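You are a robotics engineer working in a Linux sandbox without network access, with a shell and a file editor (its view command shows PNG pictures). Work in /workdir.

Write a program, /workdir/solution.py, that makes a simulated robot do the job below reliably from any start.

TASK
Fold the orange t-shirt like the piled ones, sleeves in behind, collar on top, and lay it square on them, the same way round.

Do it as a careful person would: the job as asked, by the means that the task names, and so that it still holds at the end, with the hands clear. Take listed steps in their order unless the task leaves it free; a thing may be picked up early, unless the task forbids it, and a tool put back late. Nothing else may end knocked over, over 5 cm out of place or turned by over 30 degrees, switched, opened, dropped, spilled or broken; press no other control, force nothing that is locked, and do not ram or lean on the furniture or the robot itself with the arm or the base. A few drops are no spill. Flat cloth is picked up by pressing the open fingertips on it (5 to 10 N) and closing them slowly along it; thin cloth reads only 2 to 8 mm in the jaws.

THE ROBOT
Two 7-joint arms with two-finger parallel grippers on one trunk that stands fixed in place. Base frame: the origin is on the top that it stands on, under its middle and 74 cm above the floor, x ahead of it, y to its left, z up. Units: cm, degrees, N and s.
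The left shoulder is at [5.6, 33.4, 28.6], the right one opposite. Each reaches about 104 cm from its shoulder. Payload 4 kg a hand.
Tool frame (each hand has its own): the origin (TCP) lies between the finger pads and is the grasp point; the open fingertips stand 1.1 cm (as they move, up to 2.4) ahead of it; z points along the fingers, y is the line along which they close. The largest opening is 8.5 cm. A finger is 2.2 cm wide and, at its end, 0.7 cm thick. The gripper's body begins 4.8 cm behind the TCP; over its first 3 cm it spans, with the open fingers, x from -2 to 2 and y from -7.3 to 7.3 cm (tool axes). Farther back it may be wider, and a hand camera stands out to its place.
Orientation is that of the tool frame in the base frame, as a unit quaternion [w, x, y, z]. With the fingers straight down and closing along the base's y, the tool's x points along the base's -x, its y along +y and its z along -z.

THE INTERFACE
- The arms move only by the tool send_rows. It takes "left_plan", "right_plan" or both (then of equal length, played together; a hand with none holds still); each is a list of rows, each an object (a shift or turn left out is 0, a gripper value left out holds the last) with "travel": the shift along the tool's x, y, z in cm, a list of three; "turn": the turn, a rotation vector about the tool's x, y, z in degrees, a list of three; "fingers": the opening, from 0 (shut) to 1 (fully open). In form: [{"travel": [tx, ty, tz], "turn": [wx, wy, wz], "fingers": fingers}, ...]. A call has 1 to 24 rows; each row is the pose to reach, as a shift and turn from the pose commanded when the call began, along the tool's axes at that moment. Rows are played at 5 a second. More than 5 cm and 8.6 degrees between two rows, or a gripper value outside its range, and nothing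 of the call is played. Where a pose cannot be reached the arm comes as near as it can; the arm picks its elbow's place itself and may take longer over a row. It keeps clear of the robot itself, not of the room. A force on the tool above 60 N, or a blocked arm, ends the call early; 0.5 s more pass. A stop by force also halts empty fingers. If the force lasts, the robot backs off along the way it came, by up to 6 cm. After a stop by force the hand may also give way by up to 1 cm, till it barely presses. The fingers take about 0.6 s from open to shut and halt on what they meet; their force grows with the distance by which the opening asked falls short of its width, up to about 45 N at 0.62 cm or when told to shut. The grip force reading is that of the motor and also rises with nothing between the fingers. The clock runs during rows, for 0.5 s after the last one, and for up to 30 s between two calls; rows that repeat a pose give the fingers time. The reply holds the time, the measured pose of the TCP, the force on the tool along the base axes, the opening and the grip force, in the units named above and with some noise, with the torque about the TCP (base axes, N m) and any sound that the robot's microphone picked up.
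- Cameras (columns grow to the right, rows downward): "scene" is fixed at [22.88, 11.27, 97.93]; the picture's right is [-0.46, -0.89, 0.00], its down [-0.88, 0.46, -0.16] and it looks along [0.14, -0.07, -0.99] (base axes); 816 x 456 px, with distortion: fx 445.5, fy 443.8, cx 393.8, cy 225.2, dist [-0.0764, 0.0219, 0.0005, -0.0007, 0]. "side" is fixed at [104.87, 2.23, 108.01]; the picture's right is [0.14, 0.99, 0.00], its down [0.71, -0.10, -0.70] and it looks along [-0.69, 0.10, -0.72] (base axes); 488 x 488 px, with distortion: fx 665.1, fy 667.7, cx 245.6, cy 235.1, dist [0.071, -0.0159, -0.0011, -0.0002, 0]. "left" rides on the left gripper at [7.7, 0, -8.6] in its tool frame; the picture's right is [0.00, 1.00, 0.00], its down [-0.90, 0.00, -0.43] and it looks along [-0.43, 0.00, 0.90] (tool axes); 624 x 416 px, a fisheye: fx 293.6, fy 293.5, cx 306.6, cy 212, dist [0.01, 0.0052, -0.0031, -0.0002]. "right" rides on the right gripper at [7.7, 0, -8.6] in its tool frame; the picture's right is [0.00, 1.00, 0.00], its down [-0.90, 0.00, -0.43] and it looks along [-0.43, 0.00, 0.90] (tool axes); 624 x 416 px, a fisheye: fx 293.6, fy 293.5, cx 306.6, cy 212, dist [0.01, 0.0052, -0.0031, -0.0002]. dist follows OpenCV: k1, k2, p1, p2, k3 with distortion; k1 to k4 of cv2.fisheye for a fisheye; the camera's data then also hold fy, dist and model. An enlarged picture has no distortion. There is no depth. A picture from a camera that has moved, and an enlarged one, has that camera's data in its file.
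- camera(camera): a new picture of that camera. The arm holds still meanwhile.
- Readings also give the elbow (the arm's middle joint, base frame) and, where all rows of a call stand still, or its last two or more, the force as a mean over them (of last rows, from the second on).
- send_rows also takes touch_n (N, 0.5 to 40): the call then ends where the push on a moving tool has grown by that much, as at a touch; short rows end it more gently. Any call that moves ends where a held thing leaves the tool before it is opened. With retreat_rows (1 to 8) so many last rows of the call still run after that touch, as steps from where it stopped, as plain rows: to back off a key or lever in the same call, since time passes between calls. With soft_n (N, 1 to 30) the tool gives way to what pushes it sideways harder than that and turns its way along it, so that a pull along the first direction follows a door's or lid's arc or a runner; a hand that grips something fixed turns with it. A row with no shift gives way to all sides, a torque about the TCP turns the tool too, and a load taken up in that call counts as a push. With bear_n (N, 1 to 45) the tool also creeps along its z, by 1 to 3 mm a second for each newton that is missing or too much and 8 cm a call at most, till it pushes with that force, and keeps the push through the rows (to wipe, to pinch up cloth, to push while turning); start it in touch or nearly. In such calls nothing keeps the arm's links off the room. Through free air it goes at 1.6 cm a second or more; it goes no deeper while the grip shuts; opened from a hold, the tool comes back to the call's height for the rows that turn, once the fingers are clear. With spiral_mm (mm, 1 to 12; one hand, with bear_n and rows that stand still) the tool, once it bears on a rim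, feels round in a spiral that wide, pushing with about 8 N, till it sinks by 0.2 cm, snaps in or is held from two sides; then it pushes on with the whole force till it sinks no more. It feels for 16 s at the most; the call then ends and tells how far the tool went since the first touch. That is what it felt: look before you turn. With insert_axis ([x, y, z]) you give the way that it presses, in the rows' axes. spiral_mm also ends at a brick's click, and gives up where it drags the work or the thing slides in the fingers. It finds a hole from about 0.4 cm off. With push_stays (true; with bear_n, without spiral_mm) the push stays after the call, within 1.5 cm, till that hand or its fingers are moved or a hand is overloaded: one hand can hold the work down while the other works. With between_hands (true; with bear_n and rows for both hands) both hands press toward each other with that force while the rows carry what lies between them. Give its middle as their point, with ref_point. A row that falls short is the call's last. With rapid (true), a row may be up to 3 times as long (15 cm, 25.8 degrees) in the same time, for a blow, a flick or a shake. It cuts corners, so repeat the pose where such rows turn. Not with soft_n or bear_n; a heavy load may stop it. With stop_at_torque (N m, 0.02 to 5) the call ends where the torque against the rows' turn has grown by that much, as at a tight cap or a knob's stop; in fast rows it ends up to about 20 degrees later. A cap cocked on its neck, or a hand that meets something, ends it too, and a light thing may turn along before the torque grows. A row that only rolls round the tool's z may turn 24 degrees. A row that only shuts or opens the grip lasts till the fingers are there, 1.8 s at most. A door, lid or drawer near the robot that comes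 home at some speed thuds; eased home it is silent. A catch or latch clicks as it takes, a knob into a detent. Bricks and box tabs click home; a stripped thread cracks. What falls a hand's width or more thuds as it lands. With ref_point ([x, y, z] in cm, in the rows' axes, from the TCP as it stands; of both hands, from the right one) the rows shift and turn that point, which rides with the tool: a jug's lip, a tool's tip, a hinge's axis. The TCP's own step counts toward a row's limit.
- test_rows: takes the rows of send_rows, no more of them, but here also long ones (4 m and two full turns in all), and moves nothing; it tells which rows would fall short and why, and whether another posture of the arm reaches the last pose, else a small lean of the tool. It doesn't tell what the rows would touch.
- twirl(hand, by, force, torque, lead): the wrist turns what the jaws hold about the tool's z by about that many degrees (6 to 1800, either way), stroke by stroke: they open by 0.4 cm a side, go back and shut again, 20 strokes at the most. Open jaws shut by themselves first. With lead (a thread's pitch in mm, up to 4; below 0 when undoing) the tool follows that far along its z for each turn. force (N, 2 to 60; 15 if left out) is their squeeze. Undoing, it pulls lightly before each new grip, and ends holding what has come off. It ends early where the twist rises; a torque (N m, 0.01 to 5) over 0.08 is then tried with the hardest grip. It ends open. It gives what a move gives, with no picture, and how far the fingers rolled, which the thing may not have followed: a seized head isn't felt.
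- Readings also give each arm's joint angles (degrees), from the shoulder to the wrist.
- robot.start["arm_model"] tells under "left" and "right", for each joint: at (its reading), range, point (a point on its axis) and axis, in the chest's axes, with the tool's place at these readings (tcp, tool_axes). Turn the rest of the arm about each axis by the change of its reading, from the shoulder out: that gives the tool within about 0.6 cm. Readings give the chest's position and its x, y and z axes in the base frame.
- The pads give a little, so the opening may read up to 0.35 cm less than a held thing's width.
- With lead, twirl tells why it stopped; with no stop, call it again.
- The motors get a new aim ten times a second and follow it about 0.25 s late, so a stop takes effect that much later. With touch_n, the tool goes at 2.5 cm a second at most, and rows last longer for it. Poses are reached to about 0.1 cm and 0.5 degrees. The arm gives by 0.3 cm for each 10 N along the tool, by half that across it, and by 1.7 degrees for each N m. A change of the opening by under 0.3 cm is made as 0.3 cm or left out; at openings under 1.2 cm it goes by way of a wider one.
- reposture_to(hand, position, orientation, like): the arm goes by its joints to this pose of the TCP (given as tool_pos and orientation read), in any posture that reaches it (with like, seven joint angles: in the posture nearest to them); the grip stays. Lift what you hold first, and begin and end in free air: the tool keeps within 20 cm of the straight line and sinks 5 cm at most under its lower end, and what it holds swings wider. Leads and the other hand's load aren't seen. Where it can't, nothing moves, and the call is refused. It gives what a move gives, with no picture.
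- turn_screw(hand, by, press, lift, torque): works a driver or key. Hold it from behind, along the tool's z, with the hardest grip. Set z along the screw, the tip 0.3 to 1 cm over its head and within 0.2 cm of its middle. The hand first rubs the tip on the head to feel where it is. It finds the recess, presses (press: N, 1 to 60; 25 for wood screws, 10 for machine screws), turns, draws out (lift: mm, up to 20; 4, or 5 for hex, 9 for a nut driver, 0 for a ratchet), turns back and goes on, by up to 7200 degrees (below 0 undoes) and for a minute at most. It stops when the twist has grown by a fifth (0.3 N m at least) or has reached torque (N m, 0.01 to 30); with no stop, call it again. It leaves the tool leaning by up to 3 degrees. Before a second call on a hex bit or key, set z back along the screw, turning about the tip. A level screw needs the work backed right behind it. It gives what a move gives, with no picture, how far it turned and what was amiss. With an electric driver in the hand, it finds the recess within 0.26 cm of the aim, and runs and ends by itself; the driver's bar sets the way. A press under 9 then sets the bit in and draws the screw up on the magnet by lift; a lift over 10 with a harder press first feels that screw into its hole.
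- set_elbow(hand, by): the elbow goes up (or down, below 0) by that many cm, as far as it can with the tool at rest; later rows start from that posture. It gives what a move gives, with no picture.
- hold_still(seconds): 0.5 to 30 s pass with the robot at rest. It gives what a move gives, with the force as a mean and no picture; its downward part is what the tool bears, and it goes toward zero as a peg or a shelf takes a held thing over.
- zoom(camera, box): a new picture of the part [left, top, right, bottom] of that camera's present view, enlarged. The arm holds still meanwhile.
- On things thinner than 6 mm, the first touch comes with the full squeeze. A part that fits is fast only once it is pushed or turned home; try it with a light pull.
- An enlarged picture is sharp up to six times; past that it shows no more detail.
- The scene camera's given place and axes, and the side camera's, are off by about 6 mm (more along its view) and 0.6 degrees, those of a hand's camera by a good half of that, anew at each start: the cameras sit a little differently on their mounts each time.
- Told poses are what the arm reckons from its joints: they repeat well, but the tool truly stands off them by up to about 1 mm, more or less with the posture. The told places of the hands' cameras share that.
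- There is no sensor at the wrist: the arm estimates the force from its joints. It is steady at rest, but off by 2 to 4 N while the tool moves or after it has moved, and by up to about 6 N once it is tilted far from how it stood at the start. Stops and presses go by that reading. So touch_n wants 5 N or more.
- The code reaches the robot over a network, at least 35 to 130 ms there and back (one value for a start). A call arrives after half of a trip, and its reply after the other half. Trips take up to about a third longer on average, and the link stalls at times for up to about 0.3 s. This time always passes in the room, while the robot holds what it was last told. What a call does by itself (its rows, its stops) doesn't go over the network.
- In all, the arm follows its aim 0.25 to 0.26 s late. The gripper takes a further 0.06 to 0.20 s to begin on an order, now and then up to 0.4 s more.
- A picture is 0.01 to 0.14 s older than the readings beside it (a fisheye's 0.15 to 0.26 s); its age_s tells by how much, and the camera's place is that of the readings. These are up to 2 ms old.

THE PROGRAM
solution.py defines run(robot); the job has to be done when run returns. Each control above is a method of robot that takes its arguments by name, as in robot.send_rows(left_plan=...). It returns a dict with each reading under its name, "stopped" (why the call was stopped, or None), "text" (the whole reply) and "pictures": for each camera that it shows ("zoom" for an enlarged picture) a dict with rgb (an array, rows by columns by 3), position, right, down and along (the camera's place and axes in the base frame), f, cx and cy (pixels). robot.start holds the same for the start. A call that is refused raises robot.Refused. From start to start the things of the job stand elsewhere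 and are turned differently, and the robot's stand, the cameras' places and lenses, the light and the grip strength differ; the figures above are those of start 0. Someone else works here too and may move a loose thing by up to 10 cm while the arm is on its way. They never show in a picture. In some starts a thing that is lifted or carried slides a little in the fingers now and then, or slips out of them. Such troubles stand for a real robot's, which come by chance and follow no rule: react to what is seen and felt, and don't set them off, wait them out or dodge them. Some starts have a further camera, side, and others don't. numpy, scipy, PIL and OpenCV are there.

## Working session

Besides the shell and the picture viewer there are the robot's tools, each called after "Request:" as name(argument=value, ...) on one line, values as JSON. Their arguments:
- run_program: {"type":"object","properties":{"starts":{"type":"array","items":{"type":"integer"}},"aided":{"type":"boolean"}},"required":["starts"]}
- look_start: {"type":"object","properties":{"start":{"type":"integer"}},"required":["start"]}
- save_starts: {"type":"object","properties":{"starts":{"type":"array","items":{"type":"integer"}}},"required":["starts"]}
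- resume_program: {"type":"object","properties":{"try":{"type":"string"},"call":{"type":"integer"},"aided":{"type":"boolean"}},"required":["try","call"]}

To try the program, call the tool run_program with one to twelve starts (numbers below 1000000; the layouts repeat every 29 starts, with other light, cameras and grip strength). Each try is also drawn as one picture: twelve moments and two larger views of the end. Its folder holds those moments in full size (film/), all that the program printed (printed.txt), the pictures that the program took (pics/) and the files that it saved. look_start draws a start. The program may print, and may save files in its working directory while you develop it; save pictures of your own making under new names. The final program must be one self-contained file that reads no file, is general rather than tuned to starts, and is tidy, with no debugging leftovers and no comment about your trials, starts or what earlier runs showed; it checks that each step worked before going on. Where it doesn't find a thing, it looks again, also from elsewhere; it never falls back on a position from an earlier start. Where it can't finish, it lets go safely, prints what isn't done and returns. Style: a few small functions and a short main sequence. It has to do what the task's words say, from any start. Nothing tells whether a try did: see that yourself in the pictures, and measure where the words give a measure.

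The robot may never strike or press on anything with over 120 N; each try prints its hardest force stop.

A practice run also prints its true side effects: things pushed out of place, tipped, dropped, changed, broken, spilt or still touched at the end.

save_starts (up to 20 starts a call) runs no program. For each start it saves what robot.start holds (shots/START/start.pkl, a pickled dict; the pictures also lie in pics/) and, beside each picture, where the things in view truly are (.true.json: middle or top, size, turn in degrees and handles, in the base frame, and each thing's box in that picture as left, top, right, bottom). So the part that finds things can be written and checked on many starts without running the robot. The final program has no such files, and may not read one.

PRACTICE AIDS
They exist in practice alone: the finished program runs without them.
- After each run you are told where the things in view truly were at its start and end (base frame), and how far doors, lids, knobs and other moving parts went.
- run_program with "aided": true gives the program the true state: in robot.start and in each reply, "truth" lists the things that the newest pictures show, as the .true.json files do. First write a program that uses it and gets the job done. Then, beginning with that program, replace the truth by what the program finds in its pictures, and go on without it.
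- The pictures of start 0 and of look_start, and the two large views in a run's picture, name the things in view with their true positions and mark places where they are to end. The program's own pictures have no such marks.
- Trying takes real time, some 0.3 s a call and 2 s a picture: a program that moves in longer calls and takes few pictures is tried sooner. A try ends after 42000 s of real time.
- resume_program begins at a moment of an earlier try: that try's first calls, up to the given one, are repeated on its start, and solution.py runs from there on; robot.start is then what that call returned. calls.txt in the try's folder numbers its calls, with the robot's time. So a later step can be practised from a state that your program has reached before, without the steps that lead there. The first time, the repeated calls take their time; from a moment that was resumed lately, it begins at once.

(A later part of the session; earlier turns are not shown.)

```bash
cd /workdir && cat src/d_job.py
```

```text
# ---------------------------------------------------------------- places

FOLD, TAPER = 8.6, 0.4  # a side is lifted that far from the middle: a little less at the collar, more at the hem
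STRIP = 9.4  # how far from the middle that fold ends up
COLLAR_END, WAIST, HEM_END = -3.9, -22.8, -39.5  # where along its length the shirt is pinched for folding
HANGING = 4  # the stop of a route at which the cloth hangs ready to be laid
ELBOW_ROOM = 25  # how far a hand keeps from its arm's base on the way there

# Points all over the flat shirt, and over the shirt as it is trailed by one hand and laid down by two.
BODY = np.r_[NECK, -NECK, -2 + 10j, -2 - 10j,
             np.add.outer(np.linspace(SHOULDER.real, HEM.real, 6), np.linspace(-1j, 1j, 4) * HEM.imag).flat]
SLEEVES = np.array([-7 + 18j, -14 + 21j, -7 - 18j, -14 - 21j])
TRAILED = np.add.outer([-8j, 0, 8j], [-12, -22, -32, -41, -48]).ravel()
OPENED = np.r_[trace([22j, -14 + 20j, -29 + 14j, -31, -30 - 15j, -21 - 17j, -22j], 7),
               np.add.outer([-2, -15], [-9j, 0, 9j]).flat]


class Scene:
    """The table and the pile as last seen, and the sites at which the shirt could be folded."""

    def __init__(self, pictures):
        top, self.foreign = find_table(pictures)
        self.edge, self.pile, self.pile_seen_whole, self.folding = depth_in(top), None, False, None
        self.clear = self.clearance()

    def clearance(self):
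        taken = self.foreign | (np.abs(MAP[..., None] - FOOTINGS) < 6).any(2)
        return -depth_in(taken | self.on_pile(MAP))

    def on_pile(self, places, margin=0.5):
        if not self.pile:
            return np.zeros(np.shape(places), bool)
        return (np.abs(xy(self.pile.frame.local(places))) < np.array(self.pile[1:]) / 2 + margin).all(-1)

    def place_pile(self, pile):
        moved = not self.pile or abs(pile.frame.origin - self.pile.frame.origin) > 2
        self.pile = pile
        self.clear = self.clearance()
        if moved:
            self.folding = folding_sites(self)

    def note_pile(self, picture):
        """Take the pile's place from a picture; tell if it shows that, or shows the pile where it was."""
        view = read_view(picture, PILE_TOP - 1.2)
        if area(view.blue) < 200:
            return False
        pile, whole = find_pile(view)
        if whole or not self.pile_seen_whole:
            self.place_pile(pile)
            self.pile_seen_whole = whole
        return whole or self.pile_seen_whole and self.on_pile(MAP[view.blue], 1.2).mean() > 0.95

    def sites(self):
        """All the frames worth trying on the table, in a column."""
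        spots = MAP[::10, ::10][(self.edge[::10, ::10] > 0) & (self.clear[::10, ::10] > 0)]
        spots = spots[(spots.real > 8) & (np.abs(spots) < 70)]
        return Frame(*(grid.reshape(-1, 1) for grid in np.meshgrid(spots, heading(np.arange(0, 360, 10)))))

    def brink(self, places, margin):
        """How badly each row of places lacks that margin to the table's edge."""
        return ((over(margin - lookup(self.edge, places)) / 3) ** 2).sum(-1)

    def crowding(self, places, overhang=1.0):
        """How badly cloth at each row of places would hang over the edge or lie against something."""
        return overhang * self.brink(places, 1) + ((over(2.5 - lookup(self.clear, places)) / 2) ** 2).sum(-1)

    def aloof(self, places):
        """How far each row of places is from the best site for folding."""
        sites, costs = self.folding
        return ((np.abs(places - sites.world(WAIST)[np.argmin(costs)]) / 11) ** 2).sum(-1)

    def straying(self, places, height):
        """How badly a hand at these places would leave the free part of the table."""
        off = over(4 - lookup(self.edge, places))
        if np.ndim(height) or height >= LOW:
            return (np.minimum(off, over(np.abs(places) - 55)) / 2) ** 2
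        clear = lookup(self.clear, places)
        return ((off + over(5 - clear) + 3 * over(3.5 - clear) + over(np.abs(places) - 58) / 2) / 2) ** 2

    def effort(self, left, right, height=0):
        """How awkward it is to have the hands at each row of places."""
        return (pair_cost(left, right) + self.straying(left, height) + self.straying(right, height)).sum(-1)


def promising(sites, costs, apart=9):
    """The sites with their costs, cheapest first, leaving out those much like an earlier one."""
    while np.isfinite(costs).any():
        k = np.argmin(costs)
        site = Frame(sites.origin[k, 0], sites.ahead[k, 0])
        yield costs[k], site
        alike = (np.abs(sites.origin - site.origin) < apart) & (np.abs(sites.ahead - site.ahead) < apart / 22)
        costs = np.where(alike[:, 0], np.inf, costs)


def choose_site(sites, costs, planner, tries=4):
    """The best of a few promising sites once the ways there are planned: the cost, the site and the ways."""
    results = []
    for guess, site in itertools.islice(promising(sites, costs), tries):
        if results and guess + 1.5 > cheapest(results)[0]:
            break
        cost, ways = planner(site)
        results.append((guess + cost, site, ways))
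    return cheapest(results)


def laying_stops(length, drag, spare=3):
    """Distances along a site and heights by which hanging cloth of that length is laid down on it."""
    shares = np.array([0.96, 0.72, 0.48, 0.24])
    along = np.r_[-length - drag - 2, -(length + drag) * shares, -2, 0]
    return along, np.r_[length + spare, length * shares + 0.5, 3.5, 1]


def route(hold, toward, site, stops, turn):
    """Places, angles and heights from a hold, up over the cloth that lies toward that side, to the stops at a site."""
    along, heights = stops
    peeled, shares = hold.origin + toward * heights[0] / 4, np.array([0, 1 / 3, 2 / 3])
    places = np.r_[hold.origin, peeled + shares * (site.world(along[0]) - peeled), site.world(along)]
    angles = bearing(hold.ahead) + turn * np.r_[0, shares, np.ones(len(along))]
    return places, angles, np.r_[0, 0.7 * heights[0], heights[0] + 2.5, heights[0] + 2.5, heights]


def solo_ways(hold, site, stops, twist):
    """The two ways for one hand to carry cloth by a hold, turning it either way round."""
    turn = wrap(bearing(site.ahead / hold.ahead) + twist)
    routes = [route(hold, -hold.ahead, site, stops, turn + more) for more in (0, -360 * np.sign(turn))]
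    return [make_pose(places, heights, angles) for places, angles, heights in routes]


def pair_ways(hold, toward, site, stops, left, widening=1):
    """Ways for two hands that carry cloth by the places left and -left of a hold, without crossing."""
    start, end = (wrap(bearing(frame.ahead * left / 1j)) for frame in (hold, site))
    places, angles, heights = route(hold, toward, site, stops, end - start)
    offsets = left * np.where(np.arange(len(places)) > HANGING, widening, 1) * heading(angles)
    for base, offset in zip(BASE.values(), (offsets, -offsets)):
        from_base = (places + offset - base)[1:HANGING]
        places[1:HANGING] += over(ELBOW_ROOM - np.abs(from_base)) * unit(from_base)
    return {hand: make_pose(places + offset, heights, angles + 90) for hand, offset in zip(HANDS, (offsets, -offsets))}


def carrying_cost(scene, sites, stops, left):
    along, heights = (values[[0, 2, 3, 4]] for values in stops)
    return (0.7 * scene.effort(sites.world(along + left), sites.world(along - left), heights)
            + scene.effort(sites.world(left), sites.world(-left)))


def tucking_cost(scene, sites):
    """How awkward it would be to tuck in the sides of a shirt that lies at these sites."""
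    collars, hems = (sites.world(end + FOLD * np.array([1j, -1j])) for end in (COLLAR_END, HEM_END))
    return np.minimum(scene.effort(collars, hems), scene.effort(hems, collars))


def lying_cost(scene, sites):
    return scene.crowding(sites.world(BODY)) + scene.crowding(sites.world(SLEEVES), 0.2)


def folding_cost(scene, site):
    """How awkward it would be to fold a shirt that lies at a site, and to pile it."""
    piling, _ = plan_piling(scene.pile.frame, Frame(site.world(WAIST), site.ahead), STRIP - WAIST_INSET)
    return piling + tucking_cost(scene, site)


def folding_sites(scene):
    """A column of good sites to fold the shirt at, and their costs."""
    sites, left = scene.sites(), 7j * np.sign(scene.pile.frame.ahead.real)
    guesses = tucking_cost(scene, sites) + lying_cost(scene, sites)
    guesses += scene.effort(sites.world(WAIST + left), sites.world(WAIST - left))
    shortlist = [site for _, site in itertools.islice(promising(sites, guesses, 5), 80)]
    sites = Frame(*np.transpose(shortlist)[..., None])
    return sites, lying_cost(scene, sites) + [folding_cost(scene, site) for site in shortlist]


# ---------------------------------------------------------------- looking

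SURVEY = (43 + 26j, 43 - 26j)


def look_pose(hand, place, height=46):
    outward = unit(place - BASE[hand])
    distance = np.clip(abs(place - BASE[hand]), 20, 60)
    lean = np.clip(distance - 27, 0, 12)
    return make_pose(BASE[hand] + (distance + 7 - lean) * outward, height, bearing(outward), lean * outward)


def look_at(rig, place):
    """A picture of a place from the nearer hand, with the other one out of the way."""
    hand, other = sorted(HANDS, key=lambda hand: abs(place - BASE[hand]))
    rig.travel({hand: look_pose(hand, place), other: rest_pose(other)}, 8.5)
    rig.unwind(33)
    return rig.picture(hand)


def survey(rig):
    """Raise both hands and take stock of the table: the scene, and roughly where the shirt lies."""
    for hand, place in zip(HANDS, SURVEY):
        rig.settle(hand, look_pose(hand, place, 48))
    pictures = [rig.picture(hand) for hand in HANDS]
    views, scene = [read_view(picture) for picture in pictures], Scene(pictures)
    shirt, blue = max((view.shirt for view in views), key=area), max((view.blue for view in views), key=area)
    look_for_pile(rig, scene, MAP[blue].mean() if blue.any() else 30)
    if not scene.pile:
        raise Impasse("the pile is nowhere to be seen")
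    return scene, Frame(21 + (MAP[shirt].mean() if shirt.any() else 30), 1)


def look_for_pile(rig, scene, guess):
    """Look at the pile from one place after another; tell if its place is then certain."""
    return any(scene.note_pile(look_at(rig, place)) for place in (guess, guess + 8j, guess - 8j, *SURVEY))


def look_for_shirt(rig, guess, height=0.4):
    """A view of the whole shirt, looked for at a guess first."""
    for place in (guess, *SURVEY, 25, 20 + 55j, 20 - 55j) * 2:
        for looks_left in (2, 1, 0):
            view = read_view(look_at(rig, place), height)
            if area(view.shirt) < 100:
                break
            middle, cut_off = MAP[view.shirt].mean(), area(morph(view.shirt, cv2.MORPH_DILATE, 1) & ~view.seen)
            if not looks_left or cut_off < 4 or cut_off < 15 and abs(middle - place) < 6:
                return view
            place = middle
    raise Impasse("the shirt is nowhere to be seen")


# ---------------------------------------------------------------- handling

# The fingers are set on the cloth with an opening and a force, and may sink further as they close.
Pinch = namedtuple("Pinch", "gape press sink")
LIGHT, FIRM, DEEP = Pinch(3, 6, 0), Pinch(3, 6, 0.12), Pinch(6, 10, 0)  # for a heap, a flat shirt and a folded one
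RUB = 0.34 * np.array([1, -0.5, 0.5, -0.5, 0.5])


def pinch(rig, scene, ways, shirt, kind, outward=0):
    """Take hold where the low ways begin; after a miss or a thin catch, more firmly and further into the cloth.

    If it is told which way is outward, the finger on the inner side stays put, so the cloth does too.
    """
    grips = {hand: way[0] for hand, way in ways.items() if way[0, 2] < LOW}
    axes = {hand: heading(grip[3] + 90) for hand, grip in grips.items()}
    shifts = {hand: make_pose(axis * (outward / axis).real * kind.gape / 2, 0, 0) for hand, axis in axes.items()}
    for extra, least_catch in ((0, 0.18), (1.5, 0.18), (3, 0.12)):
        landings = {hand: landing(scene, shirt, grip, extra) + shifts[hand]
                    for hand, grip in grips.items() if hand not in rig.holding}
        firmness = Pinch(min(kind.gape + extra, DEEP.gape), min(kind.press + extra, DEEP.press), kind.sink)
        if extra:
            rig.move({hand: raised(rig.pose(hand), np.array([0, 3])) for hand in landings}, firmness.gape)
        else:
            hover_over(rig, shirt, ways, landings, firmness.gape)
        press_and_close(rig, landings, shifts, firmness)
        rig.holding.update(hand for hand in landings if rig.holds(hand, least_catch))
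        if len(rig.holding) == len(grips):
            return
    rig.holding.update(grips)
    raise Setback("the fingers caught no cloth")


def landing(scene, shirt, grip, further_in):
    """The pose in which the open fingertips are about to touch the cloth at a grip."""
    shift = further_in * unit(MAP[shirt].mean() - place_of(grip))
    floor = PILE_TOP * scene.on_pile(place_of(grip) + shift, 1)
    return grip + make_pose(shift, floor + 1.1 * np.sin(np.radians(np.hypot(*grip[4:]))), 0)


def hover_over(rig, shirt, ways, landings, gape):
    """Bring the hands over their landings, and see that the shirt still lies there."""
    rig.travel({hand: raised(landings[hand], HOVER) if hand in landings else ways[hand][0] for hand in ways}, gape)
    rig.unwind()
    for hand, pose in landings.items():
        view = read_view(rig.picture(hand), pose[2] + 0.4)
        near = view.seen & (np.abs(MAP - place_of(pose)) < 7)
        if area(near & (view.shirt != shirt)) > 0.25 * area(near):
            raise Setback("the shirt has been moved")


def press_and_close(rig, landings, shifts, kind):
    """Set the open fingertips on the cloth and close them slowly along it, rubbing a little."""
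    rig.move({hand: [raised(pose, 2)] for hand, pose in landings.items()})
    for hand, pose in landings.items():
        rig.move({hand: [raised(pose, -pose[2] - 1)]}, touch_n=kind.press)
    shares = np.array([0.2, 0.4, 0.6, 0.85, 0.85])[:, None]
    ways = {hand: rig.pose(hand) - shares * shifts[hand] + make_pose(RUB * heading(pose[3]), -kind.sink, 0)
            for hand, pose in landings.items()}
    rig.move(ways, np.r_[np.linspace(kind.gape, 1.3, 4)[1:], 0, 0])


def check_held(rig):
    if not all(map(rig.holds, rig.holding)):
        raise Setback("the shirt has slipped from the fingers")


def carry(rig, ways, first=1, last=None, step=4.4):
    """Lead the hands through that part of their ways with the cloth held; if held up, settle the arms and go on."""
    for _ in range(2):
        rest = {hand: way[first:last] for hand, way in ways.items()}
        arrived = rig.move(rest, step=step)
        check_held(rig)
        if arrived:
            return
        rig.unwind(15)
        first += np.argmin(sum(np.linalg.norm((rest[hand] - rig.pose(hand))[:, :3], axis=1) for hand in rest))
    raise Setback("a hand was held up")


def hang(rig, ways):
    carry(rig, ways, 1, HANGING + 1)
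    rig.unwind(60)
< truncated lines 308-409 >
...share - 1))}
        cost, moved = plan_ways(moved)
        results.append((cost + abs(share - 0.5) + scene.effort(*(place_of(moved[hand][-1:]) for hand in HANDS)), moved))
    return cheapest(results)[1]


def opening_cost(scene, sites, stops, nearward, leftward):
    """How awkward it is to lay the opened shirt at these sites, with its near end and the left hand to those sides."""
    shoulders = [sites.world(-8 + 22 * nearward), sites.world(-23 + 8 * nearward)]
    cloth = sites.world(OPENED.real + nearward * OPENED.imag)
    return (carrying_cost(scene, sites, stops, 23 * leftward) + scene.crowding(cloth) + scene.aloof(sites.world(-13))
            + scene.effort(*shoulders[::1 if nearward == leftward else -1]) + 1.5 * nearward.imag)


def plan_opening(scene, near, far):
    """The best site and ways for laying the shirt down by the holds at its two ends."""
    span, sites, stops, results = near.origin - far.origin, scene.sites(), laying_stops(32, 3), []
    for nearward, leftward in itertools.product((1j, -1j), repeat=2):
        hold, left = Frame(far.origin + span / 2, unit(span) / nearward), leftward * abs(span) / 2

        def planner(site):
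            ways = pair_ways(hold, 0, site, stops, left, 46 / abs(span))
            for hand, corner in zip(HANDS, (near, far) if nearward == leftward else (far, near)):
                ways[hand][0, 3] += np.clip(bearing((corner.ahead / span) ** 2) / 2, -45, 45)
            return plan_ways(ways, (0, -20, 20))

        if pair_cost(hold.world(left), hold.world(-left)) < pair_cost(hold.world(-left), hold.world(left)) + 3:
            turning = np.abs(sites.ahead - hold.ahead)[:, 0] ** 2 / 2
            results.append(choose_site(sites, opening_cost(scene, sites, stops, nearward, leftward) + turning, planner))
    return cheapest(results)[1:]


def open_out(rig, scene, trail):
    """Take both ends of the trailed shirt, hang it taut and lay it down; give its likely frame and the places held."""
    shirt = look_for_shirt(rig, trail.world(-20)).shirt
    near = outermost(scene, shirt, lambda ring: trail.local(ring).real - np.abs(trail.local(ring).imag) / 4)
    far = outermost(scene, shirt, lambda ring: np.abs(ring - near.origin))
    near, far = Frame(near.world(-NEAR_INSET), near.ahead), Frame(far.world(-FAR_INSET), far.ahead)
    site, ways = plan_opening(scene, near, far)
    pinch(rig, scene, ways, shirt, LIGHT)
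    rig.squeeze()
    hang(rig, ways)
    laying = stretch(rig, scene, ways)
    carry(rig, laying)
    let_go(rig, 2 * site.ahead)
    order = sorted(HANDS, key=lambda hand: abs(place_of(ways[hand][0]) - near.origin))
    return Frame(site.world(8), site.ahead), [place_of(laying[hand][-1]) for hand in order]


def edge_hold(scene, shirt, frame, grip):
    """A hold for two hands just inside the cloth's edge ahead of a frame, and the local place of its left end."""
    local = frame.local(MAP[morph(shirt, cv2.MORPH_OPEN, 1)])
    holds = frame.world(local - grip.inset)
    hindrance = (over(3 - np.abs(lookup(scene.clear, frame.world(local - 1)))) ** 2
                 + over(4.2 - lookup(scene.edge, holds)) ** 2 + 4 * over(1.2 - lookup(depth_in(shirt), holds)) ** 2)
    score = local.real - 1.5 * hindrance
    left, right = (holds[np.argmax(score - 1.3 * np.abs(side * local.imag - grip.across))] for side in (1, -1))
    return Frame((left + right) / 2, unit(left - right) / 1j), 1j * abs(left - right) / 2


def spread(rig, scene, shirt, frame, grip, turn_over=False):
    """Lift the shirt by one end and lay it where it can be folded; give its likely frame, or None if out of reach."""
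    from_middle = grip.along - HEM.real / 2
    end, (flats, folding), results = np.sign(from_middle), scene.folding, []
    hold, across = edge_hold(scene, shirt, Frame(frame.origin, end * frame.ahead), grip)
    outward, hold = hold.ahead, Frame(hold.origin, -hold.ahead if turn_over else hold.ahead)
    sites = Frame(flats.world(grip.along), end * flats.ahead)
    stops = laying_stops(abs(from_middle) - HEM.real / 2, 3, 5)
    for left in (across, -across):
        def planner(site):
            return plan_ways(pair_ways(hold, -outward, site, stops, left), (0, -25, 25, -55, 55))

        carrying = carrying_cost(scene, sites, stops, left) + pair_cost(hold.world(left), hold.world(-left))
        results.append(choose_site(sites, folding + 0.3 * carrying, planner, 6))
    _, site, ways = cheapest(results)
    if not is_safe(ways):
        return None
    pinch(rig, scene, ways, shirt, FIRM, outward)
    hang(rig, ways)
    carry(rig, ways, HANGING + 1)
    let_go(rig, 4 * site.ahead)
    return Frame(site.world(-end * grip.along), end * site.ahead)


def sleeves_aside(scene, shirt, frame):
    """Tell that no sleeve lies on the body: each one shows beside it, or hangs over the table's edge."""
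    local = frame.local(MAP[shirt])
    return all(area((side * local.imag > HEM.imag + 1) & (local.real > WAIST)) > 9
               or lookup(scene.edge, frame.world(-12 + 18j * side)) < 1 for side in (1, -1))


def ready_to_fold(scene, view, frame, lifts):
    """Tell if the flat shirt lies face up and at a good enough site; less will do after several lifts."""
    return (area(view.printed) > 10 and (lifts > 2 or sleeves_aside(scene, view.shirt, frame))
            and folding_cost(scene, frame) < scene.folding[1].min() + 10 + 10 * lifts)


def ends_in_shape(scene, shirt, guess):
    """The grips at those ends of the shirt that can be made out, each with the frame which that end gives."""
    skirt_misfit, skirt = likeliest_match(shirt, SKIRT, guess, scene.edge < 0.5)
    upper_misfit, upper = match(shirt, YOKE, guess)
    if upper_misfit > 0.35 or abs(upper.origin - guess.origin) > 6:
        upper_misfit, upper = cheapest([match(shirt, edges) for edges in (UPPER_EDGE, mirrored(UPPER_EDGE))])
    return [(BY_HEM, skirt)] * int(skirt_misfit < 0.74) + [(BY_SHOULDERS, upper)] * int(upper_misfit < 0.73)


def free_edge(shirt, held):
    """The frame of a shirt whose hem would run from the corner that hung lowest to the nearer place held."""
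    ring = outline(shirt)
    lowest = ring[np.argmax(np.abs(((ring - held[0]) / (held[1] - held[0])).imag))]
    corner = ring[np.argmax(np.abs(ring - lowest) - 0.7 * np.abs(ring - min(held, key=lambda at: abs(at - lowest))))]
    ahead = 1j * unit(lowest - corner) * np.sign(((MAP[shirt].mean() - lowest) / (lowest - corner)).imag)
    return Frame((lowest + corner) / 2 - HEM.real * ahead, ahead)


def spread_by_any(rig, scene, view, ends):
    """Spread the shirt by the first end in reach, turning it over if it lies face down; give the grip and its frame."""
    for grip, frame in ends:
        face_down = area(view.printed) < 1.5 and frame.local(MAP[view.shirt]).real.max() > -6
        laid = spread(rig, scene, view.shirt, frame, grip, face_down)
        if laid:
            return grip, laid
    return None, None


def lay_flat(rig, scene, guess):
    """Get the shirt to lie flat, face up, at a good site; give its frame, at the neck."""
    held, rounds, lifts, grip = [], 0, 0, None
    while rig.time() < TIME_LIMIT:
        view = look_for_shirt(rig, guess.world(-21))
        ends = sorted(ends_in_shape(scene, view.shirt, guess), key=lambda end: end[0] == grip)
        misfit, whole = match(view.shirt, SKIRT + YOKE)
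        flat = misfit < 1 and BY_HEM in dict(ends)
        if flat and ready_to_fold(scene, view, whole, lifts):
            return whole
        if flat:
            ends = [(BY_HEM, whole), (BY_SHOULDERS, whole)]
        elif lifts > 3 or area(view.shirt) < 600:
            ends = []
        elif held and not lifts:
            ends.append((BY_HEM, free_edge(view.shirt, held)))
        (grip, guess), lifts = spread_by_any(rig, scene, view, ends), lifts + 1
        if not grip:
            trail = draw_out(rig, scene, view.shirt, next_corner(scene, view.shirt, held, rounds), TWISTS[rounds % 3])
            (guess, held), rounds, lifts = open_out(rig, scene, trail), rounds + 1, 0
    raise Impasse("the shirt would not lie flat")


# ---------------------------------------------------------------- folding

WAIST_INSET = 3.2  # how far inside its sides the strip is held
SLACK, ROLL = 0.4, 12  # while it hangs the hands close in and roll inward, which keeps the tucked sides in
LAST_STOP = -8.7  # where along the pile the waist is set down
ROUNDING = 1.1  # by how much a folded shirt is larger than its top looks


def shape(left, right):
    """The edges that show of a shirt that is that wide to either side of its middle."""
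    hem = HEM.real + 1j * np.array([left, left, -right, -right]) + [17, 0, 0, 17]
    return [[-1.3 - 8j, *NECKLINE, -1.3 + 8j], hem]


def centred(shirt, frame):
    """The frame swung about the middle of the hem till it runs through that of the collar."""
    unlikeness, neck = find_collar(shirt, frame)
    return Frame(neck, unit(neck - frame.world(HEM.real))) if unlikeness < 1 else frame


def tuck(rig, scene, shirt, frame, side, drag):
    """Lift one fold line till the side beyond it hangs free, and lay the line back with that side underneath."""
    outward, local = 1j * side * frame.ahead, frame.local(MAP[shirt])
    line = local.real[np.abs(local.imag - side * (FOLD - 1)) < 1]
    ends = min(np.percentile(line, 99.5) - 2.7, COLLAR_END + 1), line.min() + 2
    inward, heights = np.array([0, 4.2, 14, 7, -drag]), [0, 10.4, 16, 8, 1.2]
    ways = [make_pose(frame.world(end + 1j * side * fold) - inward * outward, heights, bearing(frame.ahead))
            for end, fold in zip(ends, (FOLD - TAPER, FOLD + TAPER))]
    _, ways = cheapest([plan_ways(dict(zip(order, ways)), (0, -12, 12)) for order in (HANDS, HANDS[::-1])])
    pinch(rig, scene, ways, shirt, FIRM)
    carry(rig, ways, 1, 3)
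    carry(rig, ways, 3, step=3)
    let_go(rig, outward)


def plan_piling(pile, hold, across):
    """The cost and the ways of bringing a strip onto the pile, held that far to either side of its waist."""
    length, shares = -WAIST - 1, np.array([1, 1, 0.5, 0])
    stops = LAST_STOP + length * shares, PILE_TOP + length * shares + [3, 0, 1.2, 2.4]
    ways = pair_ways(hold, 0, pile, stops, 1j * across * np.sign(pile.ahead.real))
    inward = np.r_[0, np.ones(len(shares) + 2), 0] * unit(place_of(ways["right"] - ways["left"]))
    closing_in = make_pose(SLACK * inward, 0, 0, ROLL * inward)
    return plan_ways({"left": ways["left"] + closing_in, "right": ways["right"] - closing_in}, (0,), range(-40, 41, 10))


def pile_up(rig, scene, shirt, strip):
    """Lift the strip by its waist, so that it hangs doubled, and lay it on the pile with the collar half on top."""
    if not look_for_pile(rig, scene, scene.pile.frame.origin):
        raise Setback("the pile is not in full view")
    waist, local = strip.length / 2 + WAIST, strip.frame.local(MAP[shirt])
    low, high = np.percentile(local.imag[np.abs(local.real - waist) < 2], [1, 99])
    hold = Frame(strip.frame.world(waist + 0.5j * (low + high)), strip.frame.ahead)
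    _, ways = plan_piling(scene.pile.frame, hold, (high - low) / 2 - WAIST_INSET)
    pinch(rig, scene, ways, shirt, DEEP)
    hang(rig, ways)
    carry(rig, ways, HANGING + 1, step=2.5)
    let_go(rig, 0, 3.5)


def fold_and_pile(rig, scene, frame):
    """Tuck both sides under, sleeves and all, till nothing stands out; then double the strip onto the pile."""
    widths = {1: HEM.imag, -1: HEM.imag}
    for _ in range(6):
        shirt = look_for_shirt(rig, frame.world(-20), 0.6).shirt
        misfit, frame = match(shirt, shape(*widths.values()), frame)
        if misfit > 1.4:
            break
        frame = centred(shirt, frame)
        across = frame.local(MAP[shirt]).imag
        standing_out = [side for side in widths if (side * across).max() > STRIP + 1.6]
        with recovering(rig, scene):
            if not standing_out:
                return pile_up(rig, scene, shirt, box_round(shirt, frame.ahead))
            side = max(standing_out, key=widths.get)
            tuck(rig, scene, shirt, frame, side, drag=1 if widths[-side] > STRIP else 0)
            widths[side] = STRIP
    raise Setback("the shirt is out of shape")


def flaws_of(view, pile):
    """What may be amiss with the piled shirt, each as a share of what would still pass."""
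    ring, beside = pile.frame.local(outline(view.shirt)), morph(view.shirt, cv2.MORPH_DILATE, 6)
    overhangs = np.array([xy(ring).max(0), -xy(ring).min(0)]) - (np.array(pile[1:]) + ROUNDING) / 2
    flanks = [side * ring.imag[(side * ring.imag > 5) & (np.abs(ring.real) < 9)] for side in (1, -1)]
    unlikeness, neck = find_collar(view.shirt, Frame(pile.frame.world(pile.length / 2), pile.frame.ahead))
    middle = (ring.imag.min() + ring.imag.max()) / 2
    return {"its edges are off those of the pile": np.abs(overhangs).max() / 2.5,
            "its size is not that of the others": np.abs(overhangs.sum(0)).max() / 2.5,
            "something sticks out": max(flank.max() - np.median(flank) if len(flank) else 9 for flank in flanks) / 1.5,
            "it is not smooth": creasing(view, pile.frame) / 0.12,
            "it is not square": (1 - area(view.shirt) / np.ptp(xy(ring), axis=0).prod()) / 0.2,
            "its front and collar do not show on top": unlikeness if area(view.printed) > 20 else 9,
            "its collar is off the middle": abs(pile.frame.local(neck).imag - middle) / 2.5,
            "the pile shows beside it": area(view.blue & beside) / 70}


def inspect(rig, scene):
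    """A view of the piled shirt, its worst flaw and how grave that is."""
    view = look_for_shirt(rig, scene.pile.frame.origin, PILE_TOP + 1)
    return view, *max(flaws_of(view, scene.pile).items(), key=lambda flaw: flaw[1])


# ---------------------------------------------------------------- the job

FUSSY_TILL, LAST_REFOLD, TIME_LIMIT = 350, 900, 1400  # s; while there is time, only a clear pass will do


def do_job(rig):
    """Go through the steps, anew after a setback, till the shirt lies neatly on the pile."""
    scene = guess = None
    for _ in range(20):
        with recovering(rig, scene):
            if not scene:
                scene, guess = survey(rig)
                continue
            fold_and_pile(rig, scene, lay_flat(rig, scene, guess))
            view, flaw, gravity = inspect(rig, scene)
            if gravity < np.interp(rig.time(), [FUSSY_TILL, LAST_REFOLD], [0.8, 1]):
                return
            if rig.time() > LAST_REFOLD:
                raise Impasse("the shirt lies on the pile, but " + flaw)
            print("Folding again:", flaw)
            folded = box_round(view.shirt, scene.pile.frame.ahead).frame
            guess = spread(rig, scene, view.shirt, folded, BY_NECK) or Frame(folded.world(21), folded.ahead)
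    raise Impasse("the shirt is not folded on the pile")


def run(robot):
    try:
        do_job(Rig(robot))
        print("The shirt lies folded on the pile.")
    except Impasse as reason:
        print("Not done:", reason)
```

View /workdir/tmp/a.png

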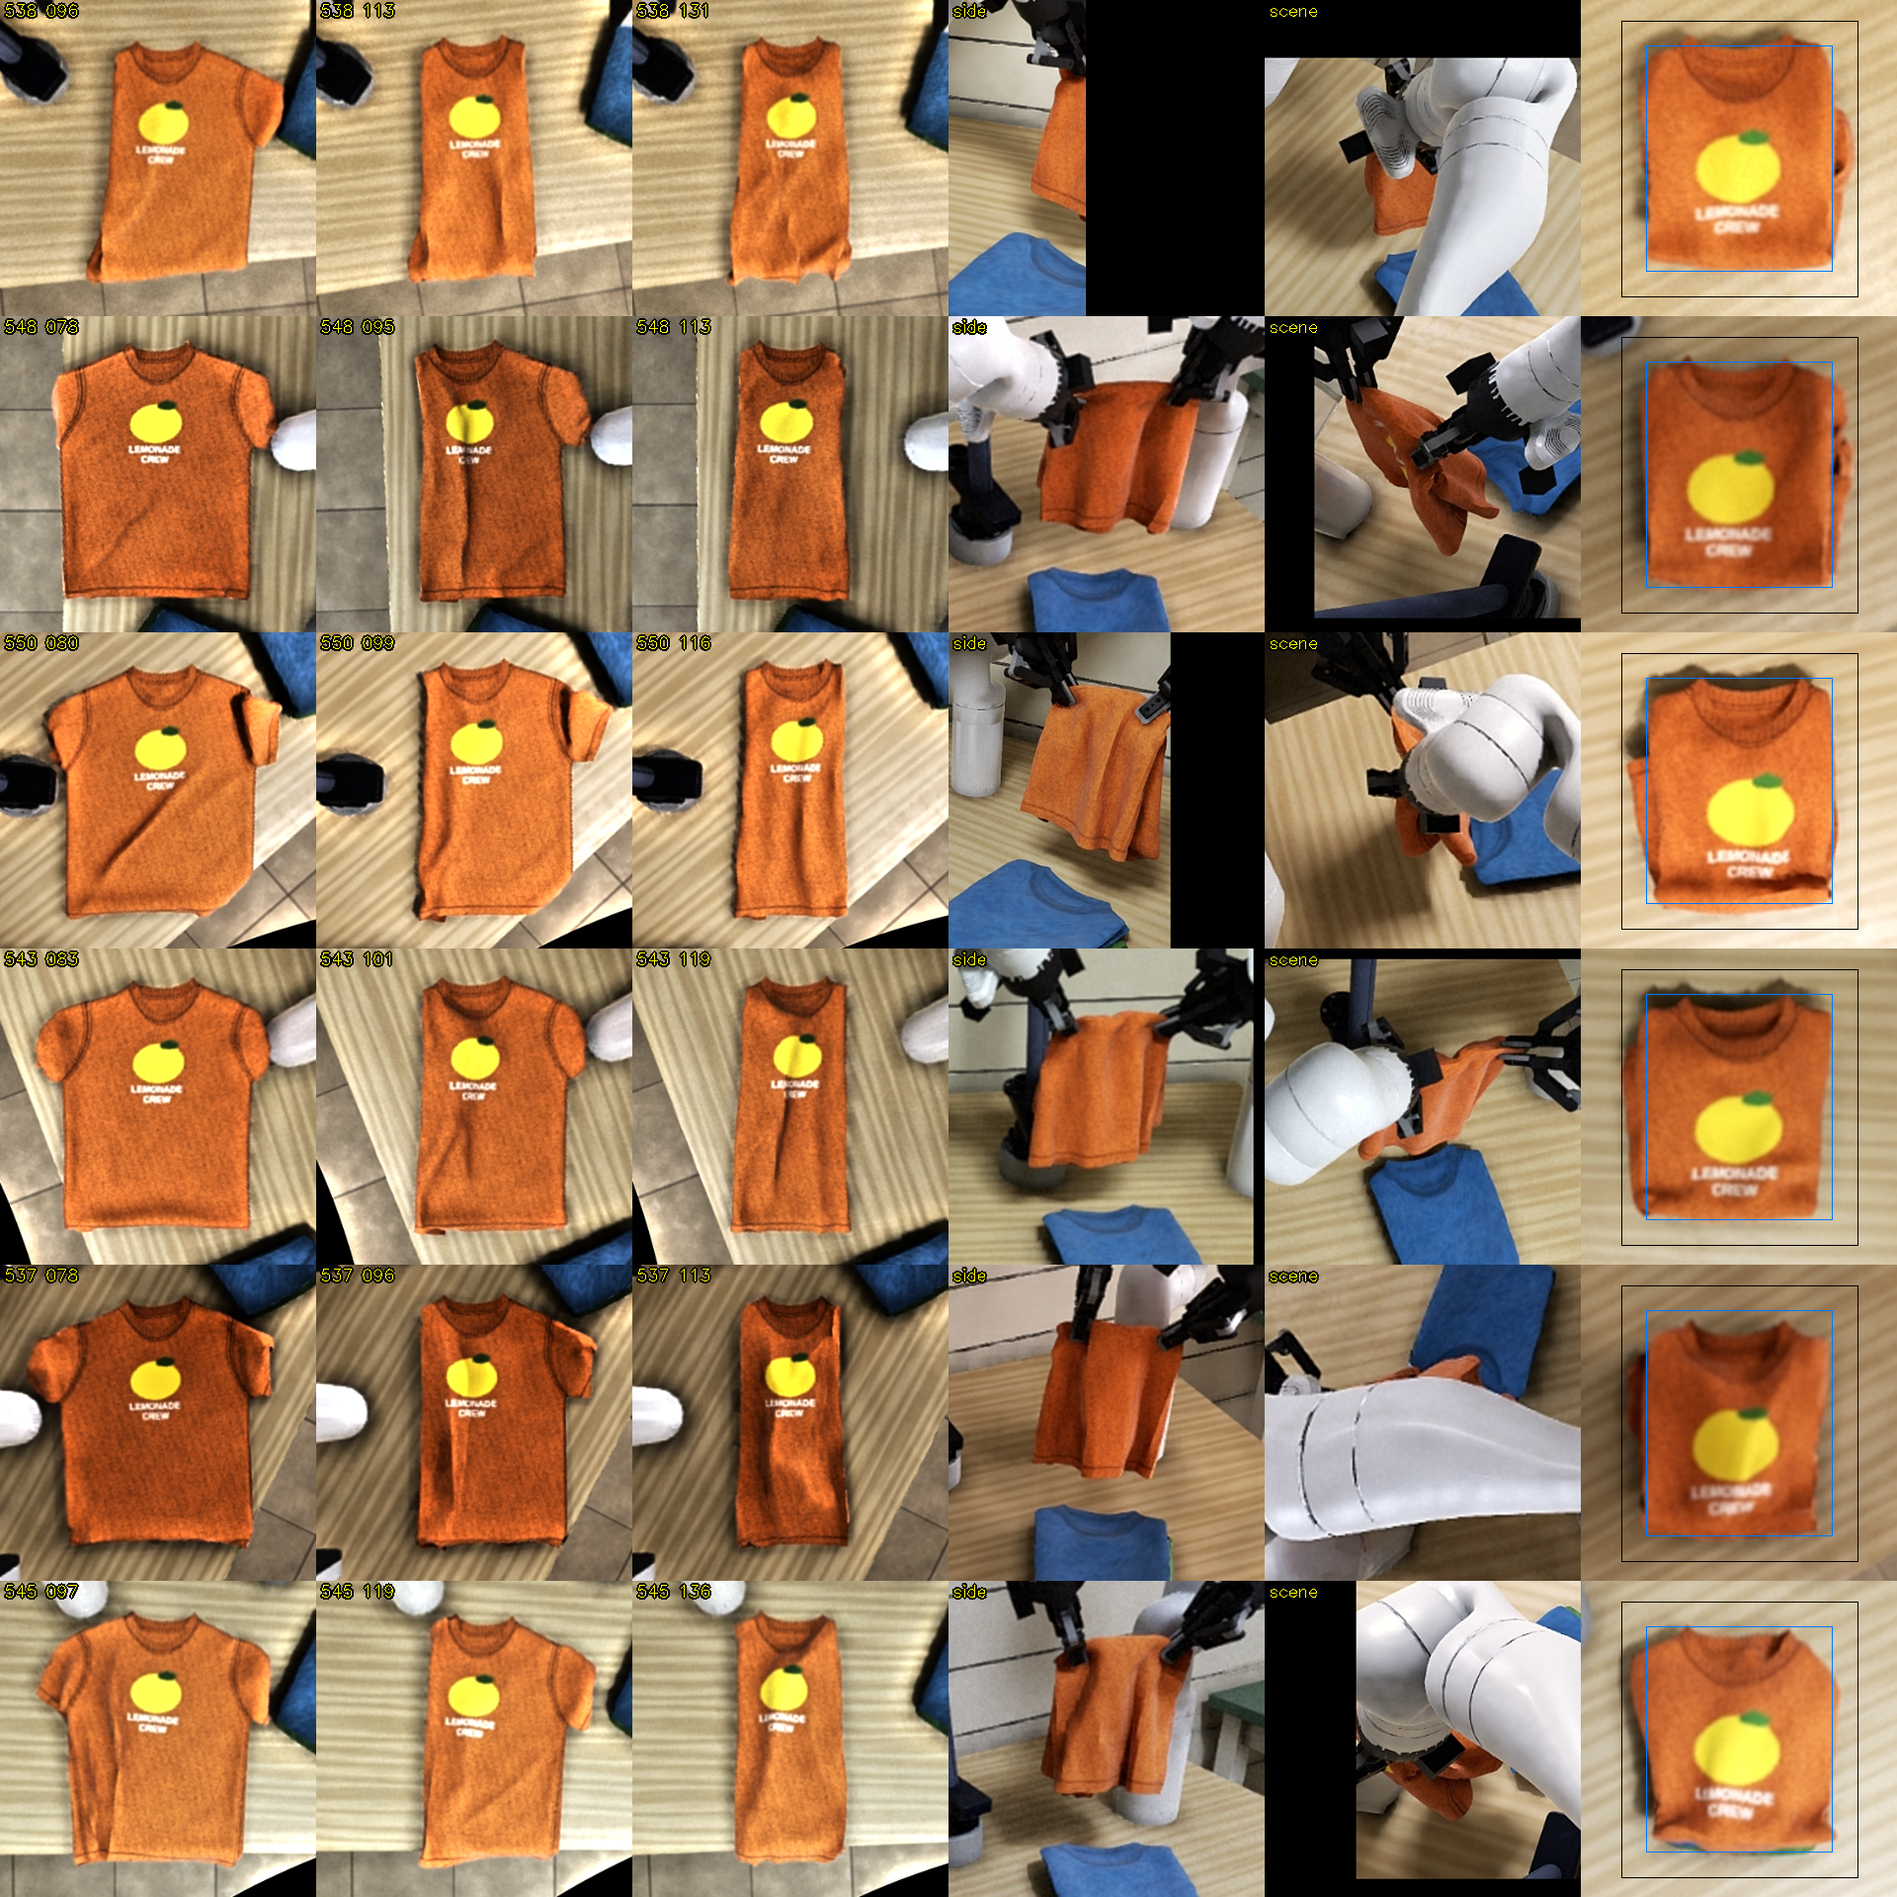

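```bash
cd /workdir && sed -n 300,415p src/d_job.py
```

```text
        rig.unwind(15)
        first += np.argmin(sum(np.linalg.norm((rest[hand] - rig.pose(hand))[:, :3], axis=1) for hand in rest))
    raise Setback("a hand was held up")


def hang(rig, ways):
    carry(rig, ways, 1, HANGING + 1)
    rig.unwind(60)


def let_go(rig, onward=0, opening=2.5):
    """Open the hands, stroke the pinched edge flat along that way, and lift them."""
    poses = {hand: rig.pose(hand) for hand in rig.holding}
    rig.holding.clear()
    stroke = make_pose(np.array([0, 0.5, 1, 1]) * onward, [0, 0.2, 0.8, HOVER], 0)
    rig.glide({hand: pose + stroke for hand, pose in poses.items()}, opening)


def put_down(rig, scene):
    """Lower cloth that still hangs in the air, by one hand, on the freest part of the table."""
    carriers = [hand for hand in HANDS if hand in rig.holding and rig.holds(hand) and rig.pose(hand)[2] > 18]
    for hand in carriers[:1]:
        costs = (over(15 - np.minimum(scene.edge - 3, scene.clear)) + reach_cost(hand, MAP)
                 + scene.aloof(MAP[..., None]))
        free = MAP.flat[np.argmin(costs)]
        _, ways = plan_ways({hand: make_pose(free, [50, 30, LOW], bearing(free - BASE[hand]))})
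        rig.glide({each: make_pose(place_of(rig.pose(each)), [45], rig.pose(each)[3]) for each in rig.holding})
        rig.holding = {hand}
        rig.travel({each: way[0] for each, way in ways.items()}, 2.5)
        carry(rig, ways)


@contextlib.contextmanager
def recovering(rig, scene):
    """Try something; after a setback, say so and get the hands free."""
    try:
        yield
    except (Setback, rig.robot.Refused) as setback:
        print("Setback:", setback)
        with contextlib.suppress(Setback, rig.robot.Refused):
            put_down(rig, scene)
        if rig.holding:
            let_go(rig)


# ---------------------------------------------------------------- spreading

NEAR_INSET, FAR_INSET = 2, 5  # how far inside its ends the trailed shirt is held
TWISTS = (50, -40, 140)  # how far the hanging shirt is turned before it is trailed, round by round
Grip = namedtuple("Grip", "along across inset")  # where two hands hold the flat shirt, and how far inside its edge
BY_HEM, BY_SHOULDERS, BY_NECK = Grip(-39.2, 13.3, 3), Grip(-6.7, 12.5, 3), Grip(-2.7, 5.8, 2.5)


def outermost(scene, shirt, score):
    """The frame at the point of the outline with the best score, among those that fingers can be set on."""
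    ring = outline(shirt)
    hindrance = 4 * over(2.5 - lookup(scene.edge, ring)) + 2 * over(1.5 - lookup(scene.clear, ring))
    return corner_at(shirt, ring[np.argmax(score(ring) - hindrance)])


def broad_corner(scene, shirt):
    middle, rounded = MAP[shirt].mean(), depth_in(morph(shirt, cv2.MORPH_OPEN, 3))
    return outermost(scene, shirt, lambda ring: np.abs(ring - middle) + 0.8 * lookup(rounded, ring))


def next_corner(scene, shirt, held, rounds):
    """A corner to try: after a round that failed, the far end of that round or else one that was not held."""
    if not held:
        return broad_corner(scene, shirt)
    if rounds % 3:
        return outermost(scene, shirt, lambda ring: np.abs(ring - held[0]) - np.abs(ring - held[1]) / 2)
    middle = MAP[shirt].mean()
    return outermost(scene, shirt, lambda ring: np.abs(ring - middle) - over(12 - np.abs(ring - np.c_[held])).sum(0))


def draw_out(rig, scene, shirt, corner, twist):
    """Lift the shirt by a corner and trail it along the table; give the frame of that corner."""
    hold, sites, stops = Frame(corner.world(-NEAR_INSET), corner.ahead), scene.sites(), laying_stops(42, 6)
    ends = [sites.origin, sites.world(-39)]
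    costs = scene.effort(*ends[::-1 if scene.pile.frame.ahead.real < 0 else 1]) + scene.crowding(sites.world(TRAILED))
    costs += 3 * scene.brink(sites.world(np.array([-24, -36, -48])), 14) + scene.aloof(sites.world(-22))
    stop_places, results = sites.world(stops[0][::2]), []
    for hand in HANDS:
        def planner(site):
            return cheapest([plan_ways({hand: way}, (0, -15, 15)) for way in solo_ways(hold, site, stops, twist)])

        carrying = reach_cost(hand, stop_places) + scene.straying(stop_places, stops[1][::2])
        results.append(choose_site(sites, costs + carrying.sum(1) + reach_cost(hand, hold.origin), planner))
    _, site, ways = cheapest(results)
    pinch(rig, scene, ways, shirt, LIGHT)
    hang(rig, ways)
    carry(rig, ways, HANGING + 1)
    let_go(rig)
    return site


def stretch(rig, scene, ways):
    """Draw the hands apart till the hanging cloth is taut, and fit the rest of their ways to that width."""
    def apart():
        return abs(place_of(rig.pose("left") - rig.pose("right")))

    planned = place_of(ways["left"][-1] - ways["right"][-1])
    outward = make_pose(unit(planned) * (52 - apart()) / 2, 0, 0)
    rig.move({"left": [rig.pose("left") + outward], "right": [rig.pose("right") - outward]}, touch_n=5)
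    rig.call("hold_still", seconds=0.5)
    check_held(rig)
    change, results = unit(planned) * (apart() - 1) - planned, []
    for share in (0.5, 0.25, 0.75, 0, 1):
        moved = {hand: make_pose(place_of(ways[hand]) + part * change, *ways[hand].T[2:4])[HANGING:]
                 for hand, part in zip(HANDS, (share, share - 1))}
        cost, moved = plan_ways(moved)
        results.append((cost + abs(share - 0.5) + scene.effort(*(place_of(moved[hand][-1:]) for hand in HANDS)), moved))
    return cheapest(results)[1]


def opening_cost(scene, sites, stops, nearward, leftward):
```

```bash
cd /workdir && cat tmp/f10.py tmp/h6.py tmp/f2.py; cat dev/harness.py; ls; ls tries 2>/dev/null | tail -30; nproc
```

```text
"""all piled results, enlarged with local contrast; pickles the views"""
import sys,glob,os,re,ast,pickle; sys.path.insert(0,'/workdir/dev')
from fin import *
out=[]
for d in sorted(glob.glob('/workdir/runs/0[12][0-9]_start*')):
    run=os.path.basename(d)
    if run<sys.argv[1] or not os.path.exists(d+'/log.txt'): continue
    L=open(d+'/log.txt').read().split('\n'); F=[f for f in sorted(glob.glob(d+'/pics/*.png')) if not os.path.basename(f).startswith('000') and re.search('left|right',os.path.basename(f))]; k=0; T=None
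    for l in L:
        m=re.match(r'\d+ t\S+ w\d+ (\S+) (left|right)( TRUTH own (\S+) neck (\S+) open \S+ top (\S+)|$)',l)
        if m: last=F[k] if k<len(F) else None,m; k+=1
        m=re.match(r'   pile True \((\S+),(\S+)\) (\S+) (\S+) x (\S+)',l)
        if m: est=[float(a) for a in m.groups()]
        if l.startswith('   ALL ['): T={t['name'].split()[-2]:t for t in ast.literal_eval(l[7:])}
        if l.startswith('   flaws') and T and 'blue' in T:
            f,m=last; out.append(dict(run=run,f=f,est=est,T=T,neck=ast.literal_eval(m[5]),own=ast.literal_eval(m[4]),flaws=l))
pickle.dump(out,open('/workdir/tmp/piled.pkl','wb')); print(len(out))
ims=[];labs=[]
for o in out:
    b=o['T']['blue']; c=complex(*b['centre'][:2]); a=heading(b['yaw']+90); a*=np.sign((heading(o['est'][2])/a).real)
    im=rect(load(o['f']),c,a,5.5,11,16); ims.append(boxes(im,11,16)); labs.append(o['run'].replace('start','')+' '+os.path.basename(o['f'])[:3])
cv2.imwrite('/workdir/tmp/a.png',sheet(ims,5,None,labs))
import sys,pickle; sys.path.insert(0,'/workdir/dev')
import mock,numpy as np
from cam import load
S=mock.load()
for o in pickle.load(open('/workdir/tmp/piled.pkl','rb')):
    v=S.read_view(load(o['f']),S.PILE_TOP+1); b=S.Box(S.Frame(complex(*o['est'][:2]),S.heading(o['est'][2])),*o['est'][3:])
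    f=S.flaws_of(v,b); print(o['run'].ljust(13),*['%.2f'%x for x in f.values()],'REFOLD' if max(f.values())>.8 else '')
print(list(f))
"""True place of every piled shirt in the true pile's frame."""
import sys,glob,os,re,ast,numpy as np
H=lambda d:np.exp(1j*np.radians(d)); R=[]
for d in sorted(glob.glob('/workdir/runs/0[12][0-9]_start*')):
    if not os.path.exists(d+'/log.txt') or os.path.basename(d)<sys.argv[1]: continue
    est=None
    for l in open(d+'/log.txt'):
        m=re.match(r'   pile True \((\S+),(\S+)\) (\S+)',l)
        if m: est=complex(float(m[1]),float(m[2])),float(m[3])
        m=re.match(r'   box \S+ \S+ (\S+) x (\S+)',l)
        if m: box=m[1],m[2]
        if l.startswith('   ALL ['):
            T={t['name'].split()[-2]:t for t in ast.literal_eval(l[7:])}
            if 'blue' not in T or 'orange' not in T: print(os.path.basename(d),'hidden'); continue
            o=complex(*T['blue']['centre'][:2]); a=H(T['blue']['yaw']+90); a*=np.sign((H(est[1])/a).real); f=lambda p:(complex(*p[:2])-o)/a
            c=np.array([f(p) for p in T['orange']['corners']]); n=f(T['orange']['neck']); e=(est[0]-o)/a
            top=c[c.real>0]; bot=c[c.real<0]
            if len(top)!=2: print(os.path.basename(d),'odd'); continue
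            row=[e.real,e.imag,np.degrees(np.angle(H(est[1])/a)),top.real.mean(),bot.real.mean(),top.imag.max(),top.imag.min(),bot.imag.max(),bot.imag.min(),n.real,n.imag,n.imag-top.imag.mean(),T['orange']['top_z']]; R.append(row)
            print('%-13s est %4.1f %4.1f %4.1f | top %4.1f bottom %5.1f | top L %4.1f R %5.1f bottom L %4.1f R %5.1f | neck %4.1f %4.1f rel %4.1f z %.1f'%(os.path.basename(d),*row),'pile %4.0f'%np.degrees(np.angle(a)),'strip',*box)
R=np.array(R); print(np.round(R.mean(0),1)); print(np.round(R.std(0),1))
import time as _time, sys as _sys
_LOG = open('log.txt', 'w'); _T0 = _time.time(); _N = [0]
def log(*a): _LOG.write(' '.join(map(str, a)) + '\n'); _LOG.flush()
def _r(v, n=1): return str(np.round(np.asarray(v, float), n).tolist()).replace(' ', '').replace('.0,', ',').replace('.0]', ']')
def _c(z): return '(%.1f,%.1f)' % (np.real(z), np.imag(z))
def _where():
    f = _sys._getframe(2); st = []
    while f:
        if f.f_globals is globals() and not f.f_code.co_name.startswith(('_', '<')) and f.f_code.co_name not in ('call', 'move', 'run', 'picture'): st.append(f.f_code.co_name)
        f = f.f_back
    return '/'.join(st[::-1][-3:])
class _Out(BaseException): pass
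_call = Rig.call
def _logged(self, control, **k):
    if _time.time() - _T0 > WALL and not self.holding: raise _Out()
    r = _call(self, control, **k); _N[0] += 1
    head = '%d t%.1f w%d %s %s' % (_N[0], self.state['time_s'], _time.time() - _T0, _where(), k.get('camera', ''))
    if control == 'camera':
        for t in r.get('truth') or []:
            if 'own_corners' in t: head += ' TRUTH own %s neck %s open %s top %s' % (_r(t['own_corners']), _r(t['neck']), t['lies_open'], t['top_z'])
    else:
        for h in HANDS:
            if h + '_plan' in k or k.get('hand') == h: head += ' | %s %s F%s w%s ff%.0f q%s' % (h[0], _r(self.pose(h)), _r(r[h + '_force'], 0), r[h + '_grip_width'], r[h + '_finger_force'], _r(r[h + '_joint angles'], 0))
        odd = [l for l in r['text'].split('\n') if l and not l.startswith(('left_', 'right_', 'chest', 'time', 'truth')) and 'joints allow' not in l]
        if r['stopped'] or odd: head += ' !! %s %s' % (str(r['stopped'])[:110].replace('the force on the tool changed by as much as was asked; the commanded pose now', 'TOUCH'), str(odd)[:200] if not r['stopped'] else '')
    log(head); return r
Rig.call = _logged
def _spy(name, after):
    f = globals()[name]
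    def _g(*a, **k):
        r = f(*a, **k); after(r, *a, **k); return r
    globals()[name] = _g
def _shots(r, rig, *a, **k):
    for c in ('scene', 'side'):
        if c in rig.robot.start['pictures']: rig.call('camera', camera=c)
_spy('carry', _shots)
_spy('match', lambda r, m, e, *a, **k: log('   match n%d %.2f at %s %.0f area %d' % (sum(map(len, e)), r[0], _c(r[1].origin), bearing(r[1].ahead), area(m))))
_spy('folding_sites', lambda r, *a: log('   folding min %.1f' % r[1].min()))
_spy('plan_piling', lambda r, *a: 'folding_sites' in _where() or log('   piling %.1f' % r[0]))
_spy('ready_to_fold', lambda r, sc, v, f, n: log('   ready', r, n, area(v.printed), sleeves_aside(sc, v.shirt, f), '%.1f' % tucking_cost(sc, f)))
_spy('choose_site', lambda r, *a: log('   site %.1f %s %.0f' % (r[0], _c(r[1].origin), bearing(r[1].ahead))))
_spy('find_pile', lambda r, *a: log('   pile', r[1], '%s %.1f %.1f x %.1f' % (_c(r[0].frame.origin), bearing(r[0].frame.ahead), r[0].length, r[0].width)))
_spy('flaws_of', lambda r, *a: log('   flaws', {k.split()[-1] if k.startswith('it is') else k.split()[1]: round(float(x), 2) for k, x in r.items()}))
_spy('box_round', lambda r, *a: log('   box %s %.1f %.1f x %.1f' % (_c(r.frame.origin), bearing(r.frame.ahead), r.length, r.width)))
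_pile_up = pile_up
WAISTS = []
def pile_up(rig, *a):
    v = WAISTS.pop(0) if WAISTS else {}; old = {k: globals()[k] for k in v}; globals().update(v); log('   WAIST', v)
    try: _pile_up(rig, *a)
    finally: globals().update(old)
    _shots(None, rig); log('   ALL', rig.call('camera', camera='scene').get('truth'))
_inspect = inspect
FORCE = 0
def inspect(*a):
    global FORCE
    view, flaw, gravity = _inspect(*a); FORCE -= 1
    return view, flaw, (gravity if FORCE < 0 else 2)
_spy('free_edge', lambda r, *a: log('   free_edge %s %.0f' % (_c(r.origin), bearing(r.ahead))))
_spy('is_safe', lambda r, *a: r or log('   PRINT unsafe'))
_print = print
def print(*a, **k):
    _print(*a, **k)
    if not k: log('   PRINT', *a)
_run = run
def run(robot):
    v = VARIANTS.get((*robot.start['left_tool_pos'], *robot.start['right_tool_pos']), {}); globals().update(v); log(v)
    try: _run(robot)
    except _Out: print('wall')
    except Exception:
        import traceback; log(traceback.format_exc()); print('EXC')
WALL = 6000
VARIANTS = {}
dev
pics
runs
shots
solution.py
src
start0
tmp
2
```

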